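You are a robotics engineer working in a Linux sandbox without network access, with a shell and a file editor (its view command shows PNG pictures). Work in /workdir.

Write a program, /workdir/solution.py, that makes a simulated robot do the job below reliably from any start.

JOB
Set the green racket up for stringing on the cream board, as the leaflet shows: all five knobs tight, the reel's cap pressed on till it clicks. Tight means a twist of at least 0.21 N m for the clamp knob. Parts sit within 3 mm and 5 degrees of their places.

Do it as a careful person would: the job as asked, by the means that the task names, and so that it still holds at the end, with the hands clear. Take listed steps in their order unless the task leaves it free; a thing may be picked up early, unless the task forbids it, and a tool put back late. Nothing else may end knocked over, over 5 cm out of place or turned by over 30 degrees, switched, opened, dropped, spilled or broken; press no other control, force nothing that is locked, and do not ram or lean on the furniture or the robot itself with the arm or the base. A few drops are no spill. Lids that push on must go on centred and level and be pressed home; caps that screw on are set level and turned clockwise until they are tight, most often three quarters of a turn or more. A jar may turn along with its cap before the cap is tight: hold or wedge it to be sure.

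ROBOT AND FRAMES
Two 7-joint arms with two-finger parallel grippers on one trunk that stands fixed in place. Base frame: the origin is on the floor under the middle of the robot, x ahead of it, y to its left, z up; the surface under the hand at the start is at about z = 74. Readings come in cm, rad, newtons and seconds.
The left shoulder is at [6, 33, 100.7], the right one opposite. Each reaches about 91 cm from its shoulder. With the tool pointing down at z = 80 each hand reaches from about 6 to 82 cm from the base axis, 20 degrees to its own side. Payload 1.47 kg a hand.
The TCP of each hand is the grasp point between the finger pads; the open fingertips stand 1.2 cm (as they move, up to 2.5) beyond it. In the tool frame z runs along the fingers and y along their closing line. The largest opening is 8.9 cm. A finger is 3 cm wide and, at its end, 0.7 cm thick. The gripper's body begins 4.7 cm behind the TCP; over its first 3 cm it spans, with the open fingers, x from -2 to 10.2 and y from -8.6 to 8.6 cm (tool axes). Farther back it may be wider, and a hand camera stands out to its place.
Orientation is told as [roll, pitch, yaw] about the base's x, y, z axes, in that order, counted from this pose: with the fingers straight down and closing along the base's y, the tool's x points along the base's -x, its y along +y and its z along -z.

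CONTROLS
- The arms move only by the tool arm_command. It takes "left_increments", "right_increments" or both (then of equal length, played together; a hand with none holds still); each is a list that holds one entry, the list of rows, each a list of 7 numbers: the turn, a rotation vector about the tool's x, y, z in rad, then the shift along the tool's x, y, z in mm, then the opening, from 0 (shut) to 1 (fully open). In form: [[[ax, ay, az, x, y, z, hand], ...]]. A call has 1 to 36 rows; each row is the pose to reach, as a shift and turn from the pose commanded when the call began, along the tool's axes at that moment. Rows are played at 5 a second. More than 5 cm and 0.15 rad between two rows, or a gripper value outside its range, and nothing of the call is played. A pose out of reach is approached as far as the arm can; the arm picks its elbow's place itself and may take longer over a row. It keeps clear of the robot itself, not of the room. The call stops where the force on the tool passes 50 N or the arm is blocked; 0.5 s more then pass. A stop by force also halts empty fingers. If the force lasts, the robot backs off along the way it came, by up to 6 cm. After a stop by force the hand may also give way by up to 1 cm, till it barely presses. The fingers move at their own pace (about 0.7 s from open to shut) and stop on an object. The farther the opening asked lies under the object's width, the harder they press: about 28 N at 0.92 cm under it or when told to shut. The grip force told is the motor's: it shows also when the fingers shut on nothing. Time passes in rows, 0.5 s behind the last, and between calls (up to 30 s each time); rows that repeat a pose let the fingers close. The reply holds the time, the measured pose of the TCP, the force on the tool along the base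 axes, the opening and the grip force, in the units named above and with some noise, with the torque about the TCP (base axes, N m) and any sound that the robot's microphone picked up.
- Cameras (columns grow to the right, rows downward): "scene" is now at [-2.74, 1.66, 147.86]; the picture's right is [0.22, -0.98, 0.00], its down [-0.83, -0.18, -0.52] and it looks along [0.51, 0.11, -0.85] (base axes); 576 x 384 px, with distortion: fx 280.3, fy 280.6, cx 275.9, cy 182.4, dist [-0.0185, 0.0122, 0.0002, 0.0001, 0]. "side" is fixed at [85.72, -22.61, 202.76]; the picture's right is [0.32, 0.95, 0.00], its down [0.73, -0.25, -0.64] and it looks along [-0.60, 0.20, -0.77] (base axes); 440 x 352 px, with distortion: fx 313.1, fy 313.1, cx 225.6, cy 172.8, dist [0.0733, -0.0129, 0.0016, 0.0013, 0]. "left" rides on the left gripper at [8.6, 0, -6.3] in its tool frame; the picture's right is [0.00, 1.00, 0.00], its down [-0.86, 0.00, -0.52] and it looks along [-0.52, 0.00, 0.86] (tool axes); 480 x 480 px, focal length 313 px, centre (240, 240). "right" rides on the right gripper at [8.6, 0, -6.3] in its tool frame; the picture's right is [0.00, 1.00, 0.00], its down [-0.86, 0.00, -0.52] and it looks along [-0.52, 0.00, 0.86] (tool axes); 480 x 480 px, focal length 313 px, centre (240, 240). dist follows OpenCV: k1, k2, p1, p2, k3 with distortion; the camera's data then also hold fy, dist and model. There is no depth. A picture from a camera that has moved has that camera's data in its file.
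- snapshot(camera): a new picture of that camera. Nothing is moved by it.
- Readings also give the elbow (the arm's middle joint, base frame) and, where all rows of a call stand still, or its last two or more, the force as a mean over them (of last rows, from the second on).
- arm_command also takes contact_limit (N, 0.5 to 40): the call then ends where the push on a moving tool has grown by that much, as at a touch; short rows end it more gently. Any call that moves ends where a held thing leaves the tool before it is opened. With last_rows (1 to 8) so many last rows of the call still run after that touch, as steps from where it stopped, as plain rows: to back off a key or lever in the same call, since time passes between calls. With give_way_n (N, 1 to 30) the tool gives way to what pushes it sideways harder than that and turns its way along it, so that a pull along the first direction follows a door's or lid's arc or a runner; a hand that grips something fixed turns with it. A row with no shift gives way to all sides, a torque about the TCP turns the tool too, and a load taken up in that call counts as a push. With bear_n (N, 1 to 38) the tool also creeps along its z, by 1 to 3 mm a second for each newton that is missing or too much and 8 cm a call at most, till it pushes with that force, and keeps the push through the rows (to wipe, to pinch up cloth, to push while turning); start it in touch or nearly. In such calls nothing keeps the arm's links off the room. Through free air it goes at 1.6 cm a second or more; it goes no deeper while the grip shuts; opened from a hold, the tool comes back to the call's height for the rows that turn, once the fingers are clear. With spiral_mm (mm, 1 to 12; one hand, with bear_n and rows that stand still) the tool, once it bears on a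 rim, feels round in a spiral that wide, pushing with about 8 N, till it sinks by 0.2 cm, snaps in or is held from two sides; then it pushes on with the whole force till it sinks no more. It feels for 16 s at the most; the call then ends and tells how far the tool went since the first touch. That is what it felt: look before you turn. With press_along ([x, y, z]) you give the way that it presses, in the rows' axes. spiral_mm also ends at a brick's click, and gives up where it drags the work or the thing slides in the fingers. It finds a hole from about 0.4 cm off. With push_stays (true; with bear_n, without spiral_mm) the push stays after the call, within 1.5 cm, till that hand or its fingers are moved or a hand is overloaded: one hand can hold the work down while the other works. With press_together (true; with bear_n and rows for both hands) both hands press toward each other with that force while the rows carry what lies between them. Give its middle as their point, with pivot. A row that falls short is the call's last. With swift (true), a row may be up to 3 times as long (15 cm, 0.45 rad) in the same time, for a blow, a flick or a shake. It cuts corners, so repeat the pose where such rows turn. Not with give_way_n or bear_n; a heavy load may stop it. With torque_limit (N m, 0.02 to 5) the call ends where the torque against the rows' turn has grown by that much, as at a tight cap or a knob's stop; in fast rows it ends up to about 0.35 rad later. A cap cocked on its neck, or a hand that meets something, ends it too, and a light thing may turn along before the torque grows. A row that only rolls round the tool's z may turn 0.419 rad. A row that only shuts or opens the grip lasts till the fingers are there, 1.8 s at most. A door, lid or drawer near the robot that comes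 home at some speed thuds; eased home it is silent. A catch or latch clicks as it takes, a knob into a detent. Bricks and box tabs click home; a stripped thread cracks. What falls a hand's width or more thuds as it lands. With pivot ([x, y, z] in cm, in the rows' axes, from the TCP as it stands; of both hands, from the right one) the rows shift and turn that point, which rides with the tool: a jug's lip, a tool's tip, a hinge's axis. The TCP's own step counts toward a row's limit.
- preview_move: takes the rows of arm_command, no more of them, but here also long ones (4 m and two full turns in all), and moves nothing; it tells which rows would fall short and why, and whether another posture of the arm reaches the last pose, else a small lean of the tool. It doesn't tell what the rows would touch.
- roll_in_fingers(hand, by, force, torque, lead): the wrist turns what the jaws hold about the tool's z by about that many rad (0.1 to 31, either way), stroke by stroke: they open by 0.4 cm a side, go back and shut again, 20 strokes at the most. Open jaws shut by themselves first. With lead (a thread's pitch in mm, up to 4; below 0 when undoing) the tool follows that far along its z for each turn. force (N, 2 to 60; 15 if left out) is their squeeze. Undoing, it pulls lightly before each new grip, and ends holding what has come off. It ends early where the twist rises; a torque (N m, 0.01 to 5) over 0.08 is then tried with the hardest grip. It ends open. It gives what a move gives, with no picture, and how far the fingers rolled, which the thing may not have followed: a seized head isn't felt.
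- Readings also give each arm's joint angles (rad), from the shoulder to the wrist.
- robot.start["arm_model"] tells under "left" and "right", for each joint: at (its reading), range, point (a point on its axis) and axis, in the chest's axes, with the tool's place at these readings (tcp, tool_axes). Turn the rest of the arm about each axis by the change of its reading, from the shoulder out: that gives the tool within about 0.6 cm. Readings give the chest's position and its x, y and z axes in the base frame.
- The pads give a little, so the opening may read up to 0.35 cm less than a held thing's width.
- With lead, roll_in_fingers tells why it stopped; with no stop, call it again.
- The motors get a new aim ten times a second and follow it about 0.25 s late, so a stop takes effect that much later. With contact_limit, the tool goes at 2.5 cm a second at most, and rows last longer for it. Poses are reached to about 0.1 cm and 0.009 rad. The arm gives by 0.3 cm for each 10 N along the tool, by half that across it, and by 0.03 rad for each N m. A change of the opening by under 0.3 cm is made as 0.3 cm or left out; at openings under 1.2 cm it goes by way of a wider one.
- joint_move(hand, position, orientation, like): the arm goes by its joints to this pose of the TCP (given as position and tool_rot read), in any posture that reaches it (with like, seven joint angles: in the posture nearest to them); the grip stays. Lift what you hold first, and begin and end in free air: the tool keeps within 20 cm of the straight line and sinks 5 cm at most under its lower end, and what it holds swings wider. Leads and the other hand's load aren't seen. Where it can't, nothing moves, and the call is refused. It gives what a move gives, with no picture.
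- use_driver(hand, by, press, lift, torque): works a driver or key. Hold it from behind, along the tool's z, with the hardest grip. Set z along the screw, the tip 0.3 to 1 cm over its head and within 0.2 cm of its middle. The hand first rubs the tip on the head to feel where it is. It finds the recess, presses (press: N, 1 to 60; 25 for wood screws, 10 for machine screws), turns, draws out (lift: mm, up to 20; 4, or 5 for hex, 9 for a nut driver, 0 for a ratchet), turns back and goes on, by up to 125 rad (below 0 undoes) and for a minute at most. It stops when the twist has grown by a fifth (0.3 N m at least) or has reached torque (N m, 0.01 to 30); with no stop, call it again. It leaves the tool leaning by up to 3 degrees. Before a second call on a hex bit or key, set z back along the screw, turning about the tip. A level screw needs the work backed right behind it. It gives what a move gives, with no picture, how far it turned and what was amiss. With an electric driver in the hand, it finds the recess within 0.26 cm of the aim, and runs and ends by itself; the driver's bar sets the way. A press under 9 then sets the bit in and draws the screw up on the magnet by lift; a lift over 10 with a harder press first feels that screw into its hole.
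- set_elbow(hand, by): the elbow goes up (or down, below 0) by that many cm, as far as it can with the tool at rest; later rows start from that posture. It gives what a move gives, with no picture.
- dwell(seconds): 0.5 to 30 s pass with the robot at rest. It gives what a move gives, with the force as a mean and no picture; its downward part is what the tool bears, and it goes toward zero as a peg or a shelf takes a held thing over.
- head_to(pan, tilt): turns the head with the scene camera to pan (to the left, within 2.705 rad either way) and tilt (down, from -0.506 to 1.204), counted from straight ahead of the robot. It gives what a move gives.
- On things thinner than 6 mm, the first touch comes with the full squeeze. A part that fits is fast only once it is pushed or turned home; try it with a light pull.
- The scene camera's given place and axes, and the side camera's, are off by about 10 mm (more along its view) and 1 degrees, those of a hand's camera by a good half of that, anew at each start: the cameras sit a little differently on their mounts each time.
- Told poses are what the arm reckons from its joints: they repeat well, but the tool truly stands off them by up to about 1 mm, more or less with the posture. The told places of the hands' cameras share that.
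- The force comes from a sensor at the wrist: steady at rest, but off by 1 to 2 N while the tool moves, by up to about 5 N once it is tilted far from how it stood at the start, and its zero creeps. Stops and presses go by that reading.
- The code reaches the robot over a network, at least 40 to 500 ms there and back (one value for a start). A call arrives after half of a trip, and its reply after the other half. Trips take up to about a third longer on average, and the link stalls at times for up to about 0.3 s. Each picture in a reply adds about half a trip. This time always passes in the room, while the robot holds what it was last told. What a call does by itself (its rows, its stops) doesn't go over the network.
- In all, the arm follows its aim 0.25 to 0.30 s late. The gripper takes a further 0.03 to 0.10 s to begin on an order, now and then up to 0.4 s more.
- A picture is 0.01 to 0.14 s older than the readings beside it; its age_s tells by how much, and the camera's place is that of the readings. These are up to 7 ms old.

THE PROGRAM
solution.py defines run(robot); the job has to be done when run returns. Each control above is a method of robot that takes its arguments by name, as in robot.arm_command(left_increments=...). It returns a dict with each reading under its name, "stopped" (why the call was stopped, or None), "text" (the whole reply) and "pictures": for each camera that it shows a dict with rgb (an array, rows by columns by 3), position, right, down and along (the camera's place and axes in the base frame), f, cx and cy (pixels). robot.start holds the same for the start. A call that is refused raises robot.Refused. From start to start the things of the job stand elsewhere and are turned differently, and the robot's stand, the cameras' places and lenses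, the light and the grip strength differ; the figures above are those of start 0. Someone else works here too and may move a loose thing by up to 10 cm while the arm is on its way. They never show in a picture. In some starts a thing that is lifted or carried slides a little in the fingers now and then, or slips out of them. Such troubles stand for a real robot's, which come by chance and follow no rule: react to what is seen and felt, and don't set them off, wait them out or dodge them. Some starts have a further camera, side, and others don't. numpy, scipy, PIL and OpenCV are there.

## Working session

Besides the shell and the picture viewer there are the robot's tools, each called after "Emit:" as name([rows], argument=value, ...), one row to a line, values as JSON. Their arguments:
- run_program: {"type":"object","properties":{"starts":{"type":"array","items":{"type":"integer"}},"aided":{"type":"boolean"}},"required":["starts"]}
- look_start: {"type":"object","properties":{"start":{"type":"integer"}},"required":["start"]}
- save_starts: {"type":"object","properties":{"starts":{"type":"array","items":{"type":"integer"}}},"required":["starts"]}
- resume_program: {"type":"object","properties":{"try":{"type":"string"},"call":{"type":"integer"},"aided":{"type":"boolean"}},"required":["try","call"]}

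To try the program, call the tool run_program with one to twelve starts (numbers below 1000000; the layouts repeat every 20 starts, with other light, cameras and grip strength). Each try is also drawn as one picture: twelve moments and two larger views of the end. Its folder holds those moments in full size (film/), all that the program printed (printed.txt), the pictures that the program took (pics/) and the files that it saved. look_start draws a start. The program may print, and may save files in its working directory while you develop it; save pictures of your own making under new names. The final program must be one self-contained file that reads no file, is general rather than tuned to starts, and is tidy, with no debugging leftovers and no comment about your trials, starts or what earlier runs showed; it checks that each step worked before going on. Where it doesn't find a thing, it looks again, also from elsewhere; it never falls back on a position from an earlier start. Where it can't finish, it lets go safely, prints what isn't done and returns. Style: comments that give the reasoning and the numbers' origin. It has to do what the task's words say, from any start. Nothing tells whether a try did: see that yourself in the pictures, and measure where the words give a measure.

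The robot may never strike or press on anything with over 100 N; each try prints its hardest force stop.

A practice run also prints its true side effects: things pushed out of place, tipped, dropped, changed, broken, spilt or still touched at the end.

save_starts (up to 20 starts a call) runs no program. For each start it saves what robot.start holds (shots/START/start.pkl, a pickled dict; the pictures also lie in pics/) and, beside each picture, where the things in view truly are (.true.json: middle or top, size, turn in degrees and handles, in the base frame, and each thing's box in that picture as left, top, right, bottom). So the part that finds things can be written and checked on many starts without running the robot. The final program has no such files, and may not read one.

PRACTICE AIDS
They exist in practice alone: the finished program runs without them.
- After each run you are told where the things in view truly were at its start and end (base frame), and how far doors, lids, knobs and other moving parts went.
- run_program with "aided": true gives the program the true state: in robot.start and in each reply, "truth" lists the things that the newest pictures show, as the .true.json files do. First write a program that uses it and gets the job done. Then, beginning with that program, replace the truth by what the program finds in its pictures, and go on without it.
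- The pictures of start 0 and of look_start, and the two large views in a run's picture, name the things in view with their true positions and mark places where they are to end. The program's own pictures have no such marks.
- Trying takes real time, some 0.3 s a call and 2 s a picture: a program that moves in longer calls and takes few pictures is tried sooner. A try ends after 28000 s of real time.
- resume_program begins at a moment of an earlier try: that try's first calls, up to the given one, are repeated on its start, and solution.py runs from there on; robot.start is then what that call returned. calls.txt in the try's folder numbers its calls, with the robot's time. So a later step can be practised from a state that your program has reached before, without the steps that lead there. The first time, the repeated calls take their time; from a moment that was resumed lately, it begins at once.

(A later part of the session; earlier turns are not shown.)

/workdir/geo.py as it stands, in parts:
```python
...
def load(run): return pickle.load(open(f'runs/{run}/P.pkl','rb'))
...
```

View /workdir/v/a.png

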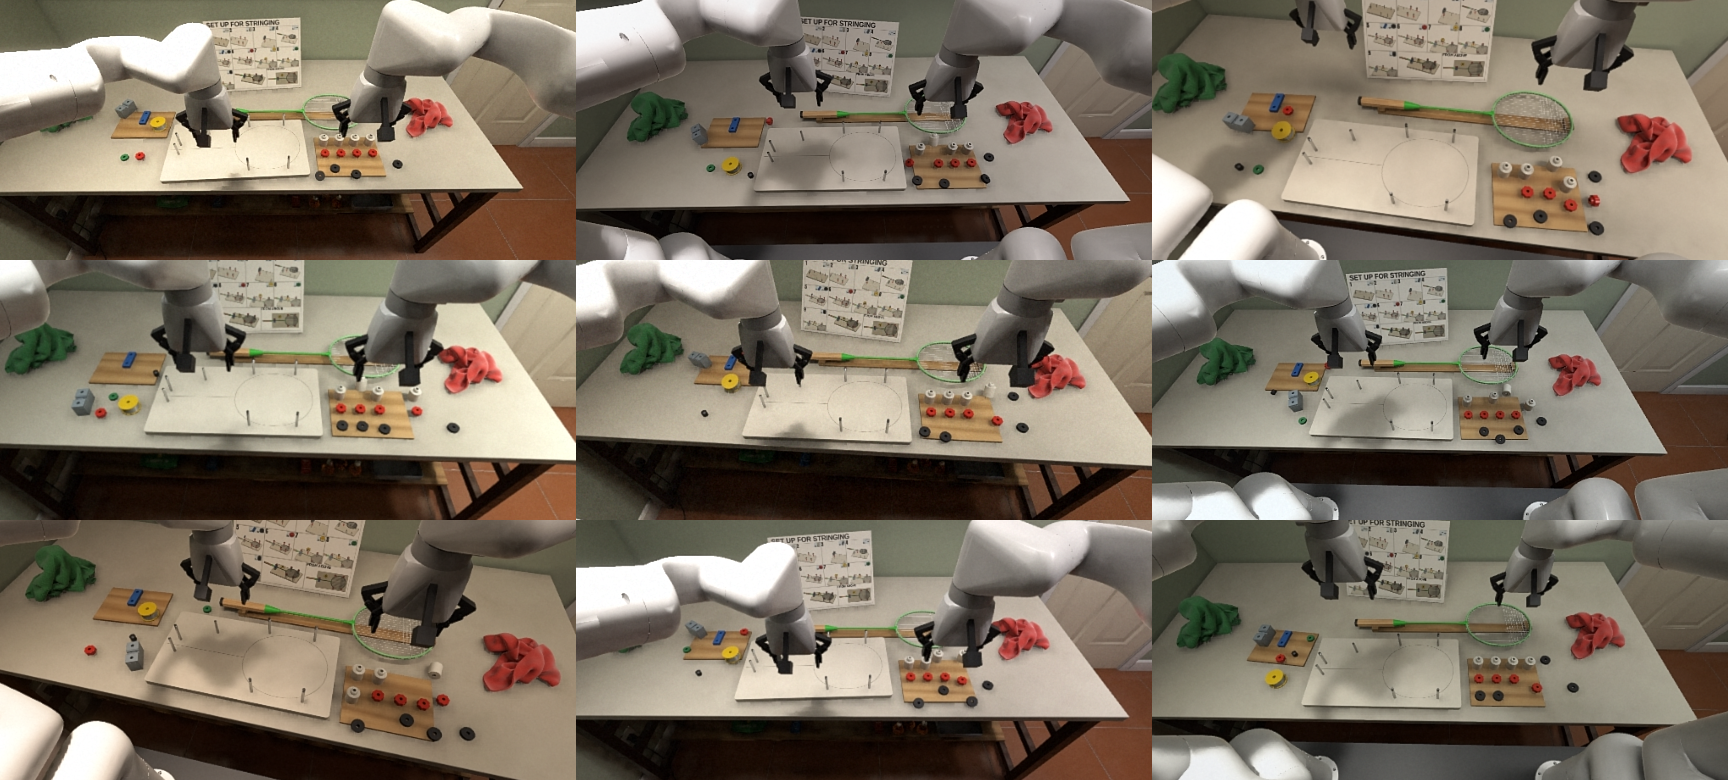

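```bash
cd /workdir && cat > kin.py <<'E'
import numpy as np, time, pickle
from scipy.spatial.transform import Rotation as Rot
DOWN=np.diag([-1.,1,-1])
def rot(v):
    a=np.sqrt(v[0]**2+v[1]**2+v[2]**2)
    if a<1e-12: return np.eye(3)
    x,y,z=v[0]/a,v[1]/a,v[2]/a; K=np.array([[0,-z,y],[z,0,-x],[-y,x,0]])
    return np.eye(3)+np.sin(a)*K+(1-np.cos(a))*K@K
def rv(R): return Rot.from_matrix(R).as_rotvec()
def rpy(a): return Rot.from_euler('xyz',a).as_matrix()@DOWN
def torpy(R): return Rot.from_matrix(R@DOWN).as_euler('xyz')
def Rz(a): return rot([0,0,a])
def wrap(a): return (a+np.pi)%(2*np.pi)-np.pi
class Kin:
    def __init__(s,start,h):
        m=start['arm_model'][h]; c=np.array(start['chest position']); A=np.array(start['chest axes'])
        s.pt=c+np.array(m['point'])@A; s.ax=np.array(m['axis'])@A; s.ax/=np.linalg.norm(s.ax,axis=1)[:,None]
        s.q0=np.array(m['at']); s.rng=np.array(m['range']); s.p0=c+np.array(m['tcp'])@A; s.R0=Rot.from_matrix((np.array(m['tool_axes'])@A).T).as_matrix()
    def fk(s,q):
        R=np.eye(3); t=np.zeros(3); P=[];A=[]
        for i in range(7):
            P.append(R@s.pt[i]+t); A.append(R@s.ax[i]); Q=rot(s.ax[i]*(q[i]-s.q0[i]))
            t=t+R@(s.pt[i]-Q@s.pt[i]); R=R@Q
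        return R@s.p0+t,R@s.R0,np.array(P),np.array(A)
    def ik(s,p,R):
        w=p-R[:,2]*24.7-s.pt[0]; az=np.arctan2(w[1],w[0]); sg=s.ax[0,2]
        q=np.array([sg*az,0.2,0,1.6,0,1.3,0]); _,Q,_,A=s.fk(q); q[6]=wrap(np.arctan2(np.cross(Q[:,0],R[:,0])@A[6],Q[:,0]@R[:,0]))
        J=[0,1,3,4,5,6]
        for it in range(30):
            t,Q,P,A=s.fk(q); e=np.r_[p-t,rv(R@Q.T)*20]
            if np.linalg.norm(e)<0.02: q[6]=wrap(q[6]); return q
            M=np.c_[np.cross(A,t-P),A*20].T[:,J]; d=np.linalg.solve(M.T@M+0.3*np.eye(6),M.T@e); q[J]+=d*min(1,0.5/abs(d).max())
        return None
E
cat kin.py > solution.py; cat >> solution.py <<'E'
def run(robot):
    np.set_printoptions(precision=2,suppress=True,linewidth=170)
    K={h:Kin(robot.start,h) for h in('left','right')}; S={'r':robot.start}; t0=time.time()
    def pose(h): return np.array(S['r'][h+'_position']),rpy(S['r'][h+'_tool_rot'])
    def rep(h,p,R,tag,q=None):
        r=S['r']; a,A=pose(h); qq=np.array(r[h+'_joint angles'])
        print(tag,h[0],'t',r['clock'],'err',np.round(a-p,2),round(np.linalg.norm(rv(A@R.T)),3),'q',qq,'' if q is None else round(abs(qq-q).max(),2),r['stopped'] or '')
    def jm(h,p,yaw,pitch=0):
        p=np.array(p,float); R=rpy([0,pitch,yaw]); q=K[h].ik(p,R)
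        if q is None: print('no ik',p); return
        try: S['r']=robot.joint_move(hand=h,position=list(p),orientation=list(torpy(R)),like=list(q)); rep(h,p,R,'J',q)
        except robot.Refused as e: print('refused',p,q,e)
    def ln(h,p,yaw):
        p=np.array(p,float); R=rpy([0,0,yaw]); a,A=pose(h); d=A.T@(p-a); w=rv(A.T@R); n=int(max(np.linalg.norm(d)/4.5,np.linalg.norm(w)/.14))+1
        S['r']=robot.arm_command(**{h+'_increments':[[list(w*k/n)+list(d*10*k/n)+[1] for k in range(1,n+1)]]}); rep(h,p,R,'L')
    jm('right',(30,-55,105),-3.1); print(S['r']['text'][-300:])
    jm('left',(30,55,105),3.1)
    h='left'
    jm(h,(60,10,95),2.7); jm(h,(26,20,95),1.5); jm(h,(26,20,95),-1.8); jm(h,(74,20,95),3.0); jm(h,(80,60,95),3.4,0.5); jm(h,(25,33,92),3.1); jm(h,(40,20,92),2)
    ln(h,(65,10,92),3);ln(h,(30,60,92),2);ln(h,(30,15,92),1);ln(h,(60,50,92),3);ln(h,(27,28,92),1.5);ln(h,(65,5,92),3);ln(h,(30,60,92),4.5);ln(h,(60,10,92),2)
    jm(h,(60,10,92),2)
    for i in range(3): S['r']=robot.dwell(seconds=20); print('wall',round(time.time()-t0),S['r']['clock'])
E
```

```text
(no output)
```

Emit:
run_program(starts=[0,2,3,4], aided=true)

```text
start 0: the program ran to its end; ended at 116 s after 21 calls; force stops 0; side effects: none; picture: runs/012_start0/film.png
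truly, at the start (base frame, cm): stringing board middle [37.3, 22.1, 78.3], turned -93.0 degrees; part-strung racket middle [56.5, 3.4, 77.1], turned -90.0 degrees; frame post middle [38.3, -9.1, 77.1], turned -90.0 degrees; clamp pad middle [23.8, -8.8, 75.3], turned -117.0 degrees; frame post middle [39.3, -14.8, 77.1], turned 134.0 degrees; clamp pad middle [26.7, -14.9, 75.3], turned -90.0 degrees; frame post middle [38.3, -20.7, 77.1], turned -90.0 degrees; clamp pad middle [24.3, -21.6, 75.3], turned 81.0 degrees; frame post middle [40.4, -32.7, 75.6], turned 171.0 degrees; clamp pad middle [33.4, -36.9, 74.5], turned -144.0 degrees; shaft saddle middle [56.3, 55.9, 77.0], turned -47.0 degrees; shaft bar middle [52.5, 63.0, 75.4], turned -90.0 degrees; string reel middle [29.7, 63.2, 75.5], turned 18.0 degrees; brake ring middle [47.4, 57.2, 75.2], turned -101.0 degrees; clamp knob middle [32.5, -9.1, 75.7], turned 90.0 degrees; clamp knob middle [32.5, -14.9, 75.7], turned 90.0 degrees
truly, at the end (base frame, cm): stringing board middle [37.3, 22.1, 78.3], turned -93.0 degrees; part-strung racket middle [56.5, 3.4, 77.1], turned -90.0 degrees; frame post middle [38.3, -9.1, 77.1], turned -90.0 degrees; clamp pad middle [23.8, -8.8, 75.3], turned -117.0 degrees; frame post middle [39.3, -14.8, 77.1], turned 134.0 degrees; clamp pad middle [26.7, -14.9, 75.3], turned -90.0 degrees; frame post middle [38.3, -20.7, 77.1], turned -90.0 degrees; clamp pad middle [24.3, -21.6, 75.3], turned 81.0 degrees; frame post middle [40.4, -32.7, 75.6], turned 171.0 degrees; clamp pad middle [33.4, -36.9, 74.5], turned -144.0 degrees; shaft saddle middle [56.3, 55.9, 77.0], turned -47.0 degrees; shaft bar middle [52.5, 63.0, 75.4], turned -90.0 degrees; string reel middle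 [29.7, 63.2, 75.5], turned 18.0 degrees; brake ring middle [47.4, 57.2, 75.2], turned -101.0 degrees; clamp knob middle [32.5, -9.1, 75.7], turned 90.0 degrees; clamp knob middle [32.5, -14.9, 75.7], turned 90.0 degrees
J r t 2.7 err [-0.02  0.    0.  ] 0.002 q [-0.77 -0.53  0.02  2.29  0.01  1.38 -0.8 ] 0.03 
, 0.01]
right_grip_width: 8.88
right_grip_force: 0.0
right_joint angles: [-0.773, -0.525, 0.024, 2.29, 0.012, 1.375, -0.798]
right_elbow: [-1.19, -25.8, 128.72]
chest position: [0.02, -0.01, 100.69]
chest axes: [[1.0, -0.0001, 0.0], [0.0001, 1.0, 0.0], [0.0, 0.0, 1.0]]
head pan, tilt: [0.218, 1.019]
J l t 6.0 err [-0.01 -0.01  0.01] 0.003 q [-0.71 -0.52 -0.02  2.29 -0.01  1.38 -0.77] 0.03 
J l t 8.2 err [-0.03 -0.08 -0.01] 0.003 q [ 0.4   0.41  0.01  1.55  0.    1.18 -0.04] 0.0 
J l t 10.5 err [-0.03  0.01 -0.02] 0.005 q [ 0.58 -0.86 -0.    2.77  0.    1.22 -1.06] 0.0 
J l t 14.6 err [-0.01  0.06  0.  ] 0.004 q [ 0.59 -0.86 -0.01  2.77 -0.01  1.23  1.93] 0.01 
J l t 17.9 err [ 0.    0.01 -0.01] 0.005 q [ 0.19  0.97  0.01  0.63 -0.01  1.54  0.05] 0.01 
J l t 19.6 err [-0.02 -0.02 -0.04] 0.006 q [-0.36  0.85 -0.    1.03  0.08  0.77 -0.14] 0.01 
J l t 22.6 err [ 0.01  0.   -0.06] 0.004 q [-0.01 -1.1   0.01  2.95  0.01  1.29 -0.04] 0.01 
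J l t 25.2 err [-0.02  0.08  0.  ] 0.002 q [ 0.36 -0.3   0.01  2.49  0.    0.95 -0.78] 0.01 
L l t 27.4 err [ 0.    0.01 -0.06] 0.008 q [ 0.38  0.61 -0.02  1.32  0.02  1.21  0.22]  
L l t 30.9 err [-0.03  0.07 -0.1 ] 0.011 q [-0.14 -0.4  -0.68  2.49 -0.28  0.98 -1.76]  
L l t 33.7 err [-0.08 -0.09 -0.3 ] 0.012 q [ 0.58 -0.53  0.07  2.68  0.04  1.   -1.53]  
L l t 38.2 err [ 0.09 -0.05 -0.13] 0.007 q [-0.03  0.38 -0.32  1.7   0.14  1.09 -0.53]  
L l t 41.2 err [-0.07  0.15 -0.19] 0.007 q [ 0.32 -0.96 -0.08  2.9  -0.07  1.19 -1.34]  
L l t 44.0 err [-0.12 -0.14  0.  ] 0.004 q [ 0.39  0.7   0.08  1.19 -0.05  1.26  0.33]  
L l t 48.5 err [ 0.25  0.01 -0.24] 0.003 q [-0.32 -0.34 -0.5   2.49 -0.2   0.96  0.68]  
L l t 53.6 err [-0.14  0.12  0.3 ] 0.007 q [ 0.4   0.42  0.    1.62  0.    1.1  -0.74]  
J l t 54.5 err [ 0.02  0.01 -0.01] 0.003 q [ 0.4   0.43  0.    1.61 -0.    1.1  -0.73] 0.0 
wall 99 75.1
wall 126 95.7
wall 151 116.3

start 2: the program ran to its end; ended at 124 s after 21 calls; force stops 0; side effects: none; picture: runs/012_start2/film.png
truly, at the start (base frame, cm): stringing board middle [46.5, 18.0, 78.3], turned -90.0 degrees; part-strung racket middle [64.9, -3.4, 77.1], turned -91.0 degrees; frame post middle [48.3, -14.1, 77.1], turned -90.0 degrees; clamp pad middle [36.7, -15.2, 75.3], turned -139.0 degrees; frame post middle [48.3, -19.9, 77.1], turned -90.0 degrees; clamp pad middle [33.2, -33.1, 75.2], turned 55.0 degrees; frame post middle [48.3, -25.7, 77.1], turned -90.0 degrees; clamp pad middle [34.5, -25.3, 75.3], turned -180.0 degrees; frame post middle [48.2, -33.0, 77.1], turned -111.0 degrees; clamp pad middle [48.3, -43.8, 74.5], turned 161.0 degrees; shaft saddle middle [42.7, 49.4, 76.2], turned 172.0 degrees; shaft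 bar middle [63.3, 58.5, 75.4], turned -88.0 degrees; string reel middle [43.8, 66.4, 75.5], turned -74.0 degrees; brake ring middle [48.8, 48.2, 74.4], turned -79.0 degrees; clamp knob middle [42.5, -11.3, 75.7], turned -10.0 degrees; clamp knob middle [42.5, -19.9, 75.7], turned 90.0 degrees
truly, at the end (base frame, cm): stringing board middle [46.5, 18.0, 78.3], turned -90.0 degrees; part-strung racket middle [64.9, -3.4, 77.1], turned -91.0 degrees; frame post middle [48.3, -14.1, 77.1], turned -90.0 degrees; clamp pad middle [36.7, -15.2, 75.3], turned -139.0 degrees; frame post middle [48.3, -19.9, 77.1], turned -90.0 degrees; clamp pad middle [33.2, -33.1, 75.2], turned 55.0 degrees; frame post middle [48.3, -25.7, 77.1], turned -90.0 degrees; clamp pad middle [34.5, -25.3, 75.3], turned -180.0 degrees; frame post middle [48.2, -33.0, 77.1], turned -111.0 degrees; clamp pad middle [48.3, -43.8, 74.5], turned 161.0 degrees; shaft saddle middle [42.7, 49.4, 76.2], turned 172.0 degrees; shaft bar middle [63.3, 58.5, 75.4], turned -88.0 degrees; string reel middle [43.8, 66.4, 75.5], turned -74.0 degrees; brake ring middle [48.8, 48.2, 74.4], turned -79.0 degrees; clamp knob middle [42.5, -11.3, 75.7], turned -10.0 degrees; clamp knob middle [42.5, -19.9, 75.7], turned 90.0 degrees
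J r t 2.9 err [-0.07 -0.07 -0.01] 0.008 q [-0.77 -0.53  0.02  2.29  0.01  1.37 -0.79] 0.03 
6, 0.0]
right_grip_width: 8.89
right_grip_force: 0.1
right_joint angles: [-0.77, -0.529, 0.019, 2.293, 0.01, 1.372, -0.791]
right_elbow: [-1.29, -25.79, 128.69]
chest position: [-0.0, -0.01, 100.69]
chest axes: [[1.0, -0.0001, 0.0], [0.0001, 1.0, 0.0], [0.0, 0.0, 1.0]]
head pan, tilt: [0.119, 0.998]
J l t 6.4 err [-0.04  0.    0.02] 0.006 q [-0.71 -0.53 -0.03  2.29 -0.01  1.38 -0.78] 0.03 
J l t 8.8 err [ 0.07 -0.05 -0.05] 0.005 q [ 0.41  0.41 -0.01  1.54  0.    1.19 -0.04] 0.01 
J l t 11.4 err [-0.06  0.02  0.01] 0.003 q [ 0.58 -0.85 -0.    2.77 -0.01  1.23 -1.06] 0.01 
J l t 16.0 err [ 0.02  0.   -0.02] 0.004 q [ 0.59 -0.85 -0.01  2.77 -0.01  1.23  1.93] 0.01 
J l t 19.6 err [0.02 0.01 0.04] 0.006 q [ 0.19  0.96 -0.    0.65  0.01  1.53  0.04] 0.03 
J l t 22.5 err [ 0.01 -0.09 -0.02] 0.001 q [-0.35  0.84 -0.01  1.05  0.08  0.75 -0.14] 0.01 
J l t 26.6 err [0.05 0.   0.04] 0.003 q [ 0.   -1.09 -0.    2.95  0.    1.29 -0.04] 0.0 
J l t 28.7 err [ 0.05 -0.04  0.01] 0.002 q [ 0.36 -0.3   0.    2.49  0.    0.95 -0.78] 0.0 
L l t 31.2 err [-0.1   0.07 -0.03] 0.003 q [ 0.39  0.6  -0.02  1.34  0.01  1.2   0.22]  
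L l t 35.1 err [0.12 0.09 0.12] 0.006 q [-0.13 -0.39 -0.68  2.48 -0.29  0.99 -1.75]  
L l t 38.3 err [-0.16 -0.11 -0.15] 0.015 q [ 0.58 -0.54  0.07  2.68  0.04  1.01 -1.53]  
L l t 42.4 err [-0.25  0.32 -0.26] 0.012 q [-0.03  0.38 -0.33  1.71  0.14  1.08 -0.54]  
L l t 45.8 err [-0.02  0.04 -0.09] 0.007 q [ 0.32 -0.96 -0.08  2.9  -0.07  1.19 -1.34]  
L l t 49.0 err [ 0.03  0.02 -0.18] 0.008 q [ 0.39  0.7   0.08  1.19 -0.06  1.26  0.33]  
L l t 53.8 err [ 0.11  0.   -0.39] 0.009 q [-0.32 -0.34 -0.51  2.5  -0.19  0.96  0.67]  
L l t 59.2 err [0.24 0.26 0.06] 0.009 q [ 0.4   0.44  0.    1.59 -0.    1.11 -0.73]  
J l t 60.4 err [0.04 0.04 0.05] 0.003 q [ 0.4   0.43  0.01  1.6  -0.01  1.11 -0.74] 0.01 
wall 108 81.4
wall 134 102.4
wall 160 123.3

start 3: the program ran to its end; ended at 124 s after 21 calls; force stops 0; side effects: none; picture: runs/012_start3/film.png
truly, at the start (base frame, cm): stringing board middle [41.5, 23.0, 78.3], turned -90.0 degrees; part-strung racket middle [61.0, 2.9, 77.1], turned -90.0 degrees; frame post middle [43.3, -9.1, 77.1], turned -90.0 degrees; clamp pad middle [28.2, -10.6, 75.2], turned 63.0 degrees; frame post middle [43.3, -14.9, 77.1], turned -90.0 degrees; clamp pad middle [38.5, -33.0, 74.5], turned 50.0 degrees; frame post middle [43.3, -20.7, 77.1], turned -90.0 degrees; clamp pad middle [31.7, -20.7, 75.3], turned -90.0 degrees; frame post middle [41.5, -26.0, 77.1], turned 33.0 degrees; clamp pad middle [45.0, -36.8, 74.5], turned 32.0 degrees; shaft saddle middle [61.1, 70.9, 77.0], turned -142.0 degrees; shaft bar middle [58.0, 63.8, 75.4], turned -90.0 degrees; string reel middle [45.7, 63.9, 76.0], turned -59.0 degrees; brake ring middle [43.2, 73.7, 74.4], turned 40.0 degrees; clamp knob middle [36.3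, -8.0, 75.7], turned 8.0 degrees; clamp knob middle [37.5, -14.9, 75.7], turned 90.0 degrees
truly, at the end (base frame, cm): stringing board middle [41.5, 23.0, 78.3], turned -90.0 degrees; part-strung racket middle [61.0, 2.9, 77.1], turned -90.0 degrees; frame post middle [43.3, -9.1, 77.1], turned -90.0 degrees; clamp pad middle [28.2, -10.6, 75.2], turned 63.0 degrees; frame post middle [43.3, -14.9, 77.1], turned -90.0 degrees; clamp pad middle [38.5, -33.0, 74.5], turned 50.0 degrees; frame post middle [43.3, -20.7, 77.1], turned -90.0 degrees; clamp pad middle [31.7, -20.7, 75.3], turned -90.0 degrees; frame post middle [41.5, -26.0, 77.1], turned 33.0 degrees; clamp pad middle [45.0, -36.8, 74.5], turned 32.0 degrees; shaft saddle middle [61.1, 70.9, 77.0], turned -142.0 degrees; shaft bar middle [58.0, 63.8, 75.4], turned -90.0 degrees; string reel middle [45.7, 63.9, 76.0], turned -59.0 degrees; clamp knob middle [36.3, -8.0, 75.7], turned 8.0 degrees; clamp knob middle [37.5, -14.9, 75.7], turned 90.0 degrees; clamp knob middle [37.5, -20.7, 75.7], turned 90.0 degrees
J r t 2.8 err [-0.05 -0.03 -0.03] 0.002 q [-0.77 -0.53  0.02  2.29  0.01  1.38 -0.79] 0.03 
ht_grip_width: 8.87
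right_grip_force: 0.0
right_joint angles: [-0.768, -0.525, 0.019, 2.29, 0.01, 1.379, -0.794]
right_elbow: [-1.2, -25.9, 128.7]
chest position: [-0.01, -0.04, 100.7]
chest axes: [[1.0, -0.0001, -0.0001], [0.0001, 1.0, 0.0001], [0.0001, -0.0001, 1.0]]
head pan, tilt: [0.216, 1.005]
J l t 6.3 err [ 0.    0.01 -0.05] 0.005 q [-0.77 -0.53  0.02  2.29  0.02  1.37 -0.8 ] 0.03 
J l t 9.5 err [-0.04  0.16  0.01] 0.002 q [ 0.41  0.4  -0.01  1.56  0.01  1.18 -0.04] 0.01 
J l t 12.8 err [ 0.02 -0.05 -0.05] 0.004 q [ 0.58 -0.85 -0.    2.77 -0.    1.22 -1.06] 0.01 
J l t 17.3 err [ 0.06 -0.03 -0.03] 0.003 q [ 0.59 -0.85 -0.02  2.77 -0.01  1.22  1.93] 0.02 
J l t 20.8 err [ 0.06 -0.01  0.09] 0.003 q [ 0.19  1.01  0.    0.56 -0.    1.58  0.05] 0.07 
J l t 23.6 err [ 0.05 -0.11 -0.01] 0.006 q [-0.36  0.84 -0.01  1.04  0.07  0.76 -0.14] 0.0 
J l t 27.6 err [-0.05  0.    0.05] 0.005 q [-0.   -1.1   0.    2.95  0.    1.29 -0.04] 0.01 
J l t 29.8 err [ 0.   -0.04  0.02] 0.001 q [ 0.36 -0.3   0.01  2.49  0.    0.95 -0.78] 0.0 
L l t 32.3 err [-0.03  0.01 -0.02] 0.003 q [ 0.39  0.61 -0.02  1.33  0.01  1.2   0.22]  
L l t 36.1 err [ 0.07  0.18 -0.08] 0.006 q [-0.13 -0.39 -0.68  2.48 -0.28  0.98 -1.76]  
L l t 39.4 err [-0.07 -0.14 -0.21] 0.008 q [ 0.58 -0.53  0.07  2.68  0.04  1.   -1.53]  
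L l t 43.5 err [-0.13  0.17  0.09] 0.008 q [-0.03  0.37 -0.32  1.71  0.13  1.08 -0.53]  
L l t 46.7 err [-0.1   0.13 -0.18] 0.01 q [ 0.32 -0.96 -0.08  2.9  -0.07  1.19 -1.35]  
L l t 49.8 err [ 0.14  0.13 -0.05] 0.005 q [ 0.39  0.7   0.08  1.18 -0.05  1.26  0.33]  
L l t 54.5 err [ 0.16 -0.06 -0.1 ] 0.006 q [-0.32 -0.35 -0.5   2.49 -0.19  0.96  0.68]  
L l t 59.8 err [ 0.    0.14 -0.1 ] 0.007 q [ 0.4   0.43  0.    1.6  -0.01  1.11 -0.73]  
J l t 60.9 err [ 0.    0.03 -0.03] 0.007 q [ 0.4   0.43  0.01  1.6  -0.01  1.11 -0.73] 0.01 
wall 111 81.8
wall 140 102.6
wall 166 123.4

start 4: the program ran to its end; ended at 120 s after 21 calls; force stops 0; side effects: none; picture: runs/012_start4/film.png
truly, at the start (base frame, cm): stringing board middle [35.3, 23.1, 78.3], turned -89.0 degrees; part-strung racket middle [56.0, 2.9, 77.1], turned -90.0 degrees; frame post middle [38.0, -8.1, 77.1], turned -86.0 degrees; clamp pad middle [26.5, -8.9, 75.3], turned -86.0 degrees; frame post middle [31.4, -31.9, 76.3], turned -26.0 degrees; clamp pad middle [26.9, -14.7, 75.3], turned -86.0 degrees; frame post middle [39.6, -31.7, 76.3], turned -17.0 degrees; clamp pad middle [26.0, -22.2, 75.3], turned 144.0 degrees; frame post middle [39.3, -25.5, 77.1], turned -86.0 degrees; clamp pad middle [25.0, -28.7, 75.3], turned -42.0 degrees; shaft saddle middle [28.6, 67.1, 76.2], turned -47.0 degrees; shaft bar middle [52.5, 63.0, 75.4], turned -90.0 degrees; string reel middle [32.2, 56.6, 75.5], turned 15.0 degrees; brake ring middle [36.2, 72.8, 74.4], turned -117.0 degrees; clamp knob middle [32.3, -8.5, 75.7], turned 94.0 degrees; clamp knob middle [32.7, -14.3, 75.7], turned 94.0 degrees
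truly, at the end (base frame, cm): stringing board middle [35.3, 23.1, 78.3], turned -89.0 degrees; part-strung racket middle [56.0, 2.9, 77.1], turned -90.0 degrees; frame post middle [38.0, -8.1, 77.1], turned -86.0 degrees; clamp pad middle [26.5, -8.9, 75.3], turned -86.0 degrees; frame post middle [31.4, -31.9, 76.3], turned -26.0 degrees; clamp pad middle [26.9, -14.7, 75.3], turned -86.0 degrees; frame post middle [39.6, -31.7, 76.3], turned -17.0 degrees; clamp pad middle [26.0, -22.2, 75.3], turned 144.0 degrees; frame post middle [39.3, -25.5, 77.1], turned -86.0 degrees; clamp pad middle [25.0, -28.7, 75.3], turned -42.0 degrees; shaft saddle middle [28.6, 67.1, 76.2], turned -47.0 degrees; shaft bar middle [52.5, 63.0, 75.4], turned -90.0 degrees; string reel middle [32.2, 56.6, 75.5], turned 15.0 degrees; clamp knob middle [32.3, -8.5, 75.7], turned 94.0 degrees; clamp knob middle [32.7, -14.3, 75.7], turned 94.0 degrees; clamp knob middle [33.1, -20.1, 75.7], turned 94.0 degrees
J r t 3.4 err [-0.01  0.    0.02] 0.004 q [-0.77 -0.52  0.02  2.29  0.01  1.38 -0.8 ] 0.03 
-0.01, 0.02, 0.0]
right_grip_width: 8.89
right_grip_force: 0.0
right_joint angles: [-0.773, -0.524, 0.024, 2.286, 0.01, 1.381, -0.796]
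right_elbow: [-1.1, -25.9, 128.71]
chest position: [0.0, -0.01, 100.71]
chest axes: [[1.0, 0.0, 0.0], [0.0, 1.0, 0.0], [0.0, 0.0, 1.0]]
head pan, tilt: [0.36, 1.038]
J l t 6.4 err [0.01 0.04 0.01] 0.006 q [-0.71 -0.53 -0.03  2.29 -0.01  1.38 -0.77] 0.03 
J l t 8.5 err [ 0.06 -0.2  -0.03] 0.004 q [ 0.4   0.41  0.01  1.54 -0.    1.19 -0.04] 0.01 
J l t 10.7 err [-0.04  0.02 -0.01] 0.002 q [ 0.58 -0.86 -0.01  2.77 -0.01  1.23 -1.06] 0.01 
J l t 14.9 err [ 0.01 -0.02  0.01] 0.004 q [ 0.59 -0.85 -0.01  2.77 -0.01  1.23  1.93] 0.01 
J l t 18.2 err [ 0.01 -0.01  0.  ] 0.004 q [ 0.18  0.99  0.02  0.59 -0.02  1.56  0.05] 0.03 
J l t 20.7 err [ 0.05 -0.1   0.03] 0.002 q [-0.34  0.84 -0.04  1.04  0.11  0.76 -0.15] 0.04 
J l t 24.6 err [ 0.02 -0.02 -0.04] 0.006 q [-0.   -1.1   0.    2.95  0.    1.29 -0.04] 0.01 
J l t 27.1 err [-0.09  0.05  0.05] 0.004 q [ 0.36 -0.3   0.01  2.49  0.    0.95 -0.77] 0.01 
L l t 30.4 err [ 0.07 -0.13 -0.01] 0.007 q [ 0.38  0.61 -0.02  1.33  0.01  1.2   0.22]  
L l t 34.6 err [-0.03 -0.1   0.17] 0.006 q [-0.13 -0.4  -0.67  2.48 -0.3   1.   -1.74]  
L l t 38.1 err [-0.04  0.11  0.06] 0.006 q [ 0.58 -0.55  0.06  2.69  0.04  1.   -1.54]  
L l t 41.8 err [-0.13  0.11  0.15] 0.005 q [-0.03  0.37 -0.32  1.71  0.13  1.08 -0.53]  
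L l t 44.8 err [ 0.   -0.04 -0.03] 0.005 q [ 0.33 -0.95 -0.08  2.9  -0.07  1.2  -1.34]  
L l t 47.6 err [0.17 0.07 0.11] 0.009 q [ 0.39  0.7   0.08  1.18 -0.04  1.26  0.33]  
L l t 52.1 err [ 0.16  0.02 -0.08] 0.003 q [-0.32 -0.35 -0.5   2.49 -0.2   0.96  0.68]  
L l t 56.5 err [-0.06 -0.04 -0.13] 0.005 q [ 0.41  0.43  0.    1.61 -0.    1.1  -0.74]  
J l t 58.2 err [ 0.04 -0.04 -0.04] 0.002 q [ 0.4   0.43  0.    1.6  -0.    1.1  -0.74] 0.0 
wall 104 78.8
wall 130 99.4
wall 154 120.0
```

```bash
cd /workdir; ls -la --time-style=full-iso runs | tail -5; cat runs/012*/printed.txt
```

```text
drwxr-xr-x  4 agent agent 4096 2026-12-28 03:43:36.410085643 +0000 011_start0
drwxr-xr-x  4 agent agent 4096 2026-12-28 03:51:31.666064300 +0000 012_start0
drwxr-xr-x  4 agent agent 4096 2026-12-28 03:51:41.110063876 +0000 012_start2
drwxr-xr-x  4 agent agent 4096 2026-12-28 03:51:47.994063567 +0000 012_start3
drwxr-xr-x  4 agent agent 4096 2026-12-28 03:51:35.186064142 +0000 012_start4
J r t 2.7 err [-0.02  0.    0.  ] 0.002 q [-0.77 -0.53  0.02  2.29  0.01  1.38 -0.8 ] 0.03 
, 0.01]
right_grip_width: 8.88
right_grip_force: 0.0
right_joint angles: [-0.773, -0.525, 0.024, 2.29, 0.012, 1.375, -0.798]
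right_elbow: [-1.19, -25.8, 128.72]
chest position: [0.02, -0.01, 100.69]
chest axes: [[1.0, -0.0001, 0.0], [0.0001, 1.0, 0.0], [0.0, 0.0, 1.0]]
head pan, tilt: [0.218, 1.019]
J l t 6.0 err [-0.01 -0.01  0.01] 0.003 q [-0.71 -0.52 -0.02  2.29 -0.01  1.38 -0.77] 0.03 
J l t 8.2 err [-0.03 -0.08 -0.01] 0.003 q [ 0.4   0.41  0.01  1.55  0.    1.18 -0.04] 0.0 
J l t 10.5 err [-0.03  0.01 -0.02] 0.005 q [ 0.58 -0.86 -0.    2.77  0.    1.22 -1.06] 0.0 
J l t 14.6 err [-0.01  0.06  0.  ] 0.004 q [ 0.59 -0.86 -0.01  2.77 -0.01  1.23  1.93] 0.01 
J l t 17.9 err [ 0.    0.01 -0.01] 0.005 q [ 0.19  0.97  0.01  0.63 -0.01  1.54  0.05] 0.01 
J l t 19.6 err [-0.02 -0.02 -0.04] 0.006 q [-0.36  0.85 -0.    1.03  0.08  0.77 -0.14] 0.01 
J l t 22.6 err [ 0.01  0.   -0.06] 0.004 q [-0.01 -1.1   0.01  2.95  0.01  1.29 -0.04] 0.01 
J l t 25.2 err [-0.02  0.08  0.  ] 0.002 q [ 0.36 -0.3   0.01  2.49  0.    0.95 -0.78] 0.01 
L l t 27.4 err [ 0.    0.01 -0.06] 0.008 q [ 0.38  0.61 -0.02  1.32  0.02  1.21  0.22]  
L l t 30.9 err [-0.03  0.07 -0.1 ] 0.011 q [-0.14 -0.4  -0.68  2.49 -0.28  0.98 -1.76]  
L l t 33.7 err [-0.08 -0.09 -0.3 ] 0.012 q [ 0.58 -0.53  0.07  2.68  0.04  1.   -1.53]  
L l t 38.2 err [ 0.09 -0.05 -0.13] 0.007 q [-0.03  0.38 -0.32  1.7   0.14  1.09 -0.53]  
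L l t 41.2 err [-0.07  0.15 -0.19] 0.007 q [ 0.32 -0.96 -0.08  2.9  -0.07  1.19 -1.34]  
L l t 44.0 err [-0.12 -0.14  0.  ] 0.004 q [ 0.39  0.7   0.08  1.19 -0.05  1.26  0.33]  
L l t 48.5 err [ 0.25  0.01 -0.24] 0.003 q [-0.32 -0.34 -0.5   2.49 -0.2   0.96  0.68]  
L l t 53.6 err [-0.14  0.12  0.3 ] 0.007 q [ 0.4   0.42  0.    1.62  0.    1.1  -0.74]  
J l t 54.5 err [ 0.02  0.01 -0.01] 0.003 q [ 0.4   0.43  0.    1.61 -0.    1.1  -0.73] 0.0 
wall 99 75.1
wall 126 95.7
wall 151 116.3
J r t 2.9 err [-0.07 -0.07 -0.01] 0.008 q [-0.77 -0.53  0.02  2.29  0.01  1.37 -0.79] 0.03 
6, 0.0]
right_grip_width: 8.89
right_grip_force: 0.1
right_joint angles: [-0.77, -0.529, 0.019, 2.293, 0.01, 1.372, -0.791]
right_elbow: [-1.29, -25.79, 128.69]
chest position: [-0.0, -0.01, 100.69]
chest axes: [[1.0, -0.0001, 0.0], [0.0001, 1.0, 0.0], [0.0, 0.0, 1.0]]
head pan, tilt: [0.119, 0.998]
J l t 6.4 err [-0.04  0.    0.02] 0.006 q [-0.71 -0.53 -0.03  2.29 -0.01  1.38 -0.78] 0.03 
J l t 8.8 err [ 0.07 -0.05 -0.05] 0.005 q [ 0.41  0.41 -0.01  1.54  0.    1.19 -0.04] 0.01 
J l t 11.4 err [-0.06  0.02  0.01] 0.003 q [ 0.58 -0.85 -0.    2.77 -0.01  1.23 -1.06] 0.01 
J l t 16.0 err [ 0.02  0.   -0.02] 0.004 q [ 0.59 -0.85 -0.01  2.77 -0.01  1.23  1.93] 0.01 
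J l t 19.6 err [0.02 0.01 0.04] 0.006 q [ 0.19  0.96 -0.    0.65  0.01  1.53  0.04] 0.03 
J l t 22.5 err [ 0.01 -0.09 -0.02] 0.001 q [-0.35  0.84 -0.01  1.05  0.08  0.75 -0.14] 0.01 
J l t 26.6 err [0.05 0.   0.04] 0.003 q [ 0.   -1.09 -0.    2.95  0.    1.29 -0.04] 0.0 
J l t 28.7 err [ 0.05 -0.04  0.01] 0.002 q [ 0.36 -0.3   0.    2.49  0.    0.95 -0.78] 0.0 
L l t 31.2 err [-0.1   0.07 -0.03] 0.003 q [ 0.39  0.6  -0.02  1.34  0.01  1.2   0.22]  
L l t 35.1 err [0.12 0.09 0.12] 0.006 q [-0.13 -0.39 -0.68  2.48 -0.29  0.99 -1.75]  
L l t 38.3 err [-0.16 -0.11 -0.15] 0.015 q [ 0.58 -0.54  0.07  2.68  0.04  1.01 -1.53]  
L l t 42.4 err [-0.25  0.32 -0.26] 0.012 q [-0.03  0.38 -0.33  1.71  0.14  1.08 -0.54]  
L l t 45.8 err [-0.02  0.04 -0.09] 0.007 q [ 0.32 -0.96 -0.08  2.9  -0.07  1.19 -1.34]  
L l t 49.0 err [ 0.03  0.02 -0.18] 0.008 q [ 0.39  0.7   0.08  1.19 -0.06  1.26  0.33]  
L l t 53.8 err [ 0.11  0.   -0.39] 0.009 q [-0.32 -0.34 -0.51  2.5  -0.19  0.96  0.67]  
L l t 59.2 err [0.24 0.26 0.06] 0.009 q [ 0.4   0.44  0.    1.59 -0.    1.11 -0.73]  
J l t 60.4 err [0.04 0.04 0.05] 0.003 q [ 0.4   0.43  0.01  1.6  -0.01  1.11 -0.74] 0.01 
wall 108 81.4
wall 134 102.4
wall 160 123.3
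J r t 2.8 err [-0.05 -0.03 -0.03] 0.002 q [-0.77 -0.53  0.02  2.29  0.01  1.38 -0.79] 0.03 
ht_grip_width: 8.87
right_grip_force: 0.0
right_joint angles: [-0.768, -0.525, 0.019, 2.29, 0.01, 1.379, -0.794]
right_elbow: [-1.2, -25.9, 128.7]
chest position: [-0.01, -0.04, 100.7]
chest axes: [[1.0, -0.0001, -0.0001], [0.0001, 1.0, 0.0001], [0.0001, -0.0001, 1.0]]
head pan, tilt: [0.216, 1.005]
J l t 6.3 err [ 0.    0.01 -0.05] 0.005 q [-0.77 -0.53  0.02  2.29  0.02  1.37 -0.8 ] 0.03 
J l t 9.5 err [-0.04  0.16  0.01] 0.002 q [ 0.41  0.4  -0.01  1.56  0.01  1.18 -0.04] 0.01 
J l t 12.8 err [ 0.02 -0.05 -0.05] 0.004 q [ 0.58 -0.85 -0.    2.77 -0.    1.22 -1.06] 0.01 
J l t 17.3 err [ 0.06 -0.03 -0.03] 0.003 q [ 0.59 -0.85 -0.02  2.77 -0.01  1.22  1.93] 0.02 
J l t 20.8 err [ 0.06 -0.01  0.09] 0.003 q [ 0.19  1.01  0.    0.56 -0.    1.58  0.05] 0.07 
J l t 23.6 err [ 0.05 -0.11 -0.01] 0.006 q [-0.36  0.84 -0.01  1.04  0.07  0.76 -0.14] 0.0 
J l t 27.6 err [-0.05  0.    0.05] 0.005 q [-0.   -1.1   0.    2.95  0.    1.29 -0.04] 0.01 
J l t 29.8 err [ 0.   -0.04  0.02] 0.001 q [ 0.36 -0.3   0.01  2.49  0.    0.95 -0.78] 0.0 
L l t 32.3 err [-0.03  0.01 -0.02] 0.003 q [ 0.39  0.61 -0.02  1.33  0.01  1.2   0.22]  
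L l t 36.1 err [ 0.07  0.18 -0.08] 0.006 q [-0.13 -0.39 -0.68  2.48 -0.28  0.98 -1.76]  
L l t 39.4 err [-0.07 -0.14 -0.21] 0.008 q [ 0.58 -0.53  0.07  2.68  0.04  1.   -1.53]  
L l t 43.5 err [-0.13  0.17  0.09] 0.008 q [-0.03  0.37 -0.32  1.71  0.13  1.08 -0.53]  
L l t 46.7 err [-0.1   0.13 -0.18] 0.01 q [ 0.32 -0.96 -0.08  2.9  -0.07  1.19 -1.35]  
L l t 49.8 err [ 0.14  0.13 -0.05] 0.005 q [ 0.39  0.7   0.08  1.18 -0.05  1.26  0.33]  
L l t 54.5 err [ 0.16 -0.06 -0.1 ] 0.006 q [-0.32 -0.35 -0.5   2.49 -0.19  0.96  0.68]  
L l t 59.8 err [ 0.    0.14 -0.1 ] 0.007 q [ 0.4   0.43  0.    1.6  -0.01  1.11 -0.73]  
J l t 60.9 err [ 0.    0.03 -0.03] 0.007 q [ 0.4   0.43  0.01  1.6  -0.01  1.11 -0.73] 0.01 
wall 111 81.8
wall 140 102.6
wall 166 123.4
J r t 3.4 err [-0.01  0.    0.02] 0.004 q [-0.77 -0.52  0.02  2.29  0.01  1.38 -0.8 ] 0.03 
-0.01, 0.02, 0.0]
right_grip_width: 8.89
right_grip_force: 0.0
right_joint angles: [-0.773, -0.524, 0.024, 2.286, 0.01, 1.381, -0.796]
right_elbow: [-1.1, -25.9, 128.71]
chest position: [0.0, -0.01, 100.71]
chest axes: [[1.0, 0.0, 0.0], [0.0, 1.0, 0.0], [0.0, 0.0, 1.0]]
head pan, tilt: [0.36, 1.038]
J l t 6.4 err [0.01 0.04 0.01] 0.006 q [-0.71 -0.53 -0.03  2.29 -0.01  1.38 -0.77] 0.03 
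J l t 8.5 err [ 0.06 -0.2  -0.03] 0.004 q [ 0.4   0.41  0.01  1.54 -0.    1.19 -0.04] 0.01 
J l t 10.7 err [-0.04  0.02 -0.01] 0.002 q [ 0.58 -0.86 -0.01  2.77 -0.01  1.23 -1.06] 0.01 
J l t 14.9 err [ 0.01 -0.02  0.01] 0.004 q [ 0.59 -0.85 -0.01  2.77 -0.01  1.23  1.93] 0.01 
J l t 18.2 err [ 0.01 -0.01  0.  ] 0.004 q [ 0.18  0.99  0.02  0.59 -0.02  1.56  0.05] 0.03 
J l t 20.7 err [ 0.05 -0.1   0.03] 0.002 q [-0.34  0.84 -0.04  1.04  0.11  0.76 -0.15] 0.04 
J l t 24.6 err [ 0.02 -0.02 -0.04] 0.006 q [-0.   -1.1   0.    2.95  0.    1.29 -0.04] 0.01 
J l t 27.1 err [-0.09  0.05  0.05] 0.004 q [ 0.36 -0.3   0.01  2.49  0.    0.95 -0.77] 0.01 
L l t 30.4 err [ 0.07 -0.13 -0.01] 0.007 q [ 0.38  0.61 -0.02  1.33  0.01  1.2   0.22]  
L l t 34.6 err [-0.03 -0.1   0.17] 0.006 q [-0.13 -0.4  -0.67  2.48 -0.3   1.   -1.74]  
L l t 38.1 err [-0.04  0.11  0.06] 0.006 q [ 0.58 -0.55  0.06  2.69  0.04  1.   -1.54]  
L l t 41.8 err [-0.13  0.11  0.15] 0.005 q [-0.03  0.37 -0.32  1.71  0.13  1.08 -0.53]  
L l t 44.8 err [ 0.   -0.04 -0.03] 0.005 q [ 0.33 -0.95 -0.08  2.9  -0.07  1.2  -1.34]  
L l t 47.6 err [0.17 0.07 0.11] 0.009 q [ 0.39  0.7   0.08  1.18 -0.04  1.26  0.33]  
L l t 52.1 err [ 0.16  0.02 -0.08] 0.003 q [-0.32 -0.35 -0.5   2.49 -0.2   0.96  0.68]  
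L l t 56.5 err [-0.06 -0.04 -0.13] 0.005 q [ 0.41  0.43  0.    1.61 -0.    1.1  -0.74]  
J l t 58.2 err [ 0.04 -0.04 -0.04] 0.002 q [ 0.4   0.43  0.    1.6  -0.    1.1  -0.74] 0.0 
wall 104 78.8
wall 130 99.4
wall 154 120.0
```

```bash
cd /workdir && python3 - <<'E'
import cv2,numpy as np,pickle
ims=[]
for s in (0,1,5,7,9,13,17,19):
    st=pickle.load(open(f'shots/{s}/start.pkl','rb'))
    for h in('left','right'): ims.append(cv2.resize(st['pictures'][h]['rgb'][::-1,::-1,::-1],(300,300),interpolation=cv2.INTER_AREA))
cv2.imwrite('v/a.png',np.vstack([np.hstack(ims[i:i+4]) for i in (0,4,8,12)]))
for s in range(20):
    st=pickle.load(open(f'shots/{s}/start.pkl','rb')); print(s,st['left_position'],st['left_tool_rot'],st['right_position'],st['right_tool_rot'],list(st['pictures']))
E
```

```text
0 [40.74, 21.99, 103.16] [0.0, -0.002, 0.001] [37.75, -10.48, 108.39] [0.0, 0.0, 0.0] ['scene', 'right', 'left', 'side']
1 [44.09, 14.27, 100.46] [-0.002, -0.002, -0.002] [40.75, -21.91, 105.72] [0.002, 0.0, 0.0] ['scene', 'right', 'left', 'side']
2 [41.87, 19.72, 101.33] [0.0, -0.002, 0.002] [38.05, -9.23, 108.51] [0.0, 0.0, 0.002] ['scene', 'right', 'left', 'side']
3 [39.38, 24.24, 104.29] [-0.005, 0.0, 0.002] [38.84, -5.0, 106.99] [0.0, 0.0, 0.002] ['scene', 'right', 'left', 'side']
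4 [41.68, 20.11, 105.62] [0.0, 0.0, 0.0] [43.08, -16.96, 105.27] [-0.001, -0.002, 0.0] ['scene', 'right', 'left', 'side']
5 [44.2, 13.71, 105.78] [0.0, 0.0, 0.0] [40.98, -21.58, 105.23] [0.0, 0.0, 0.0] ['scene', 'right', 'left', 'side']
6 [40.95, 21.62, 105.24] [0.0, 0.0, 0.0] [44.67, -12.0, 102.08] [0.0, 0.0, 0.0] ['scene', 'right', 'left', 'side']
7 [46.81, 43.81, 103.37] [0.0, 0.0, 0.0] [45.72, -6.98, 103.24] [-0.001, 0.002, 0.002] ['scene', 'right', 'left', 'side']
8 [47.59, 40.29, 106.73] [0.0, -0.002, 0.0] [45.12, -9.98, 100.61] [-0.002, 0.0, 0.004] ['scene', 'right', 'left', 'side']
9 [55.09, 32.81, 100.67] [0.0, 0.0, 0.002] [41.68, -20.16, 107.46] [-0.002, -0.002, 0.002] ['scene', 'right', 'left', 'side']
10 [45.25, 9.85, 102.35] [0.0, 0.0, 0.002] [40.34, -22.64, 108.88] [0.0, 0.0, 0.002] ['scene', 'right', 'left', 'side']
11 [43.62, 15.45, 106.93] [0.0, 0.0, 0.0] [41.98, -19.54, 106.74] [0.0, -0.001, 0.0] ['scene', 'right', 'left', 'side']
12 [41.24, 21.07, 107.33] [0.0, 0.002, 0.002] [53.66, -23.98, 99.6] [0.0, -0.002, 0.002] ['scene', 'right', 'left', 'side']
13 [41.71, 20.04, 109.24] [-0.002, 0.0, 0.0] [49.59, -22.0, 99.54] [0.0, 0.0, 0.0] ['scene', 'right', 'left', 'side']
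14 [45.34, 21.64, 102.1] [0.0, -0.002, -0.002] [40.79, -21.82, 109.28] [0.0, 0.0, 0.0] ['scene', 'right', 'left', 'side']
15 [41.38, 20.74, 104.68] [0.0, 0.0, 0.0] [42.42, -18.49, 106.07] [-0.002, 0.0, 0.0] ['scene', 'right', 'left', 'side']
16 [46.94, 25.52, 99.59] [0.0, -0.002, 0.002] [37.52, -11.28, 107.44] [0.0, 0.0, 0.0] ['scene', 'right', 'left', 'side']
17 [51.61, 7.93, 106.09] [0.0, 0.0, 0.0] [52.73, -36.26, 100.85] [-0.002, 0.0, 0.002] ['scene', 'right', 'left', 'side']
18 [38.43, 25.79, 108.55] [0.004, 0.0, 0.0] [44.77, -11.51, 101.25] [0.0, 0.0, 0.001] ['scene', 'right', 'left', 'side']
19 [44.23, 13.51, 99.03] [0.0, 0.0, 0.0] [41.2, -20.89, 104.72] [0.0, 0.0, 0.002] ['scene', 'right', 'left', 'side']
```

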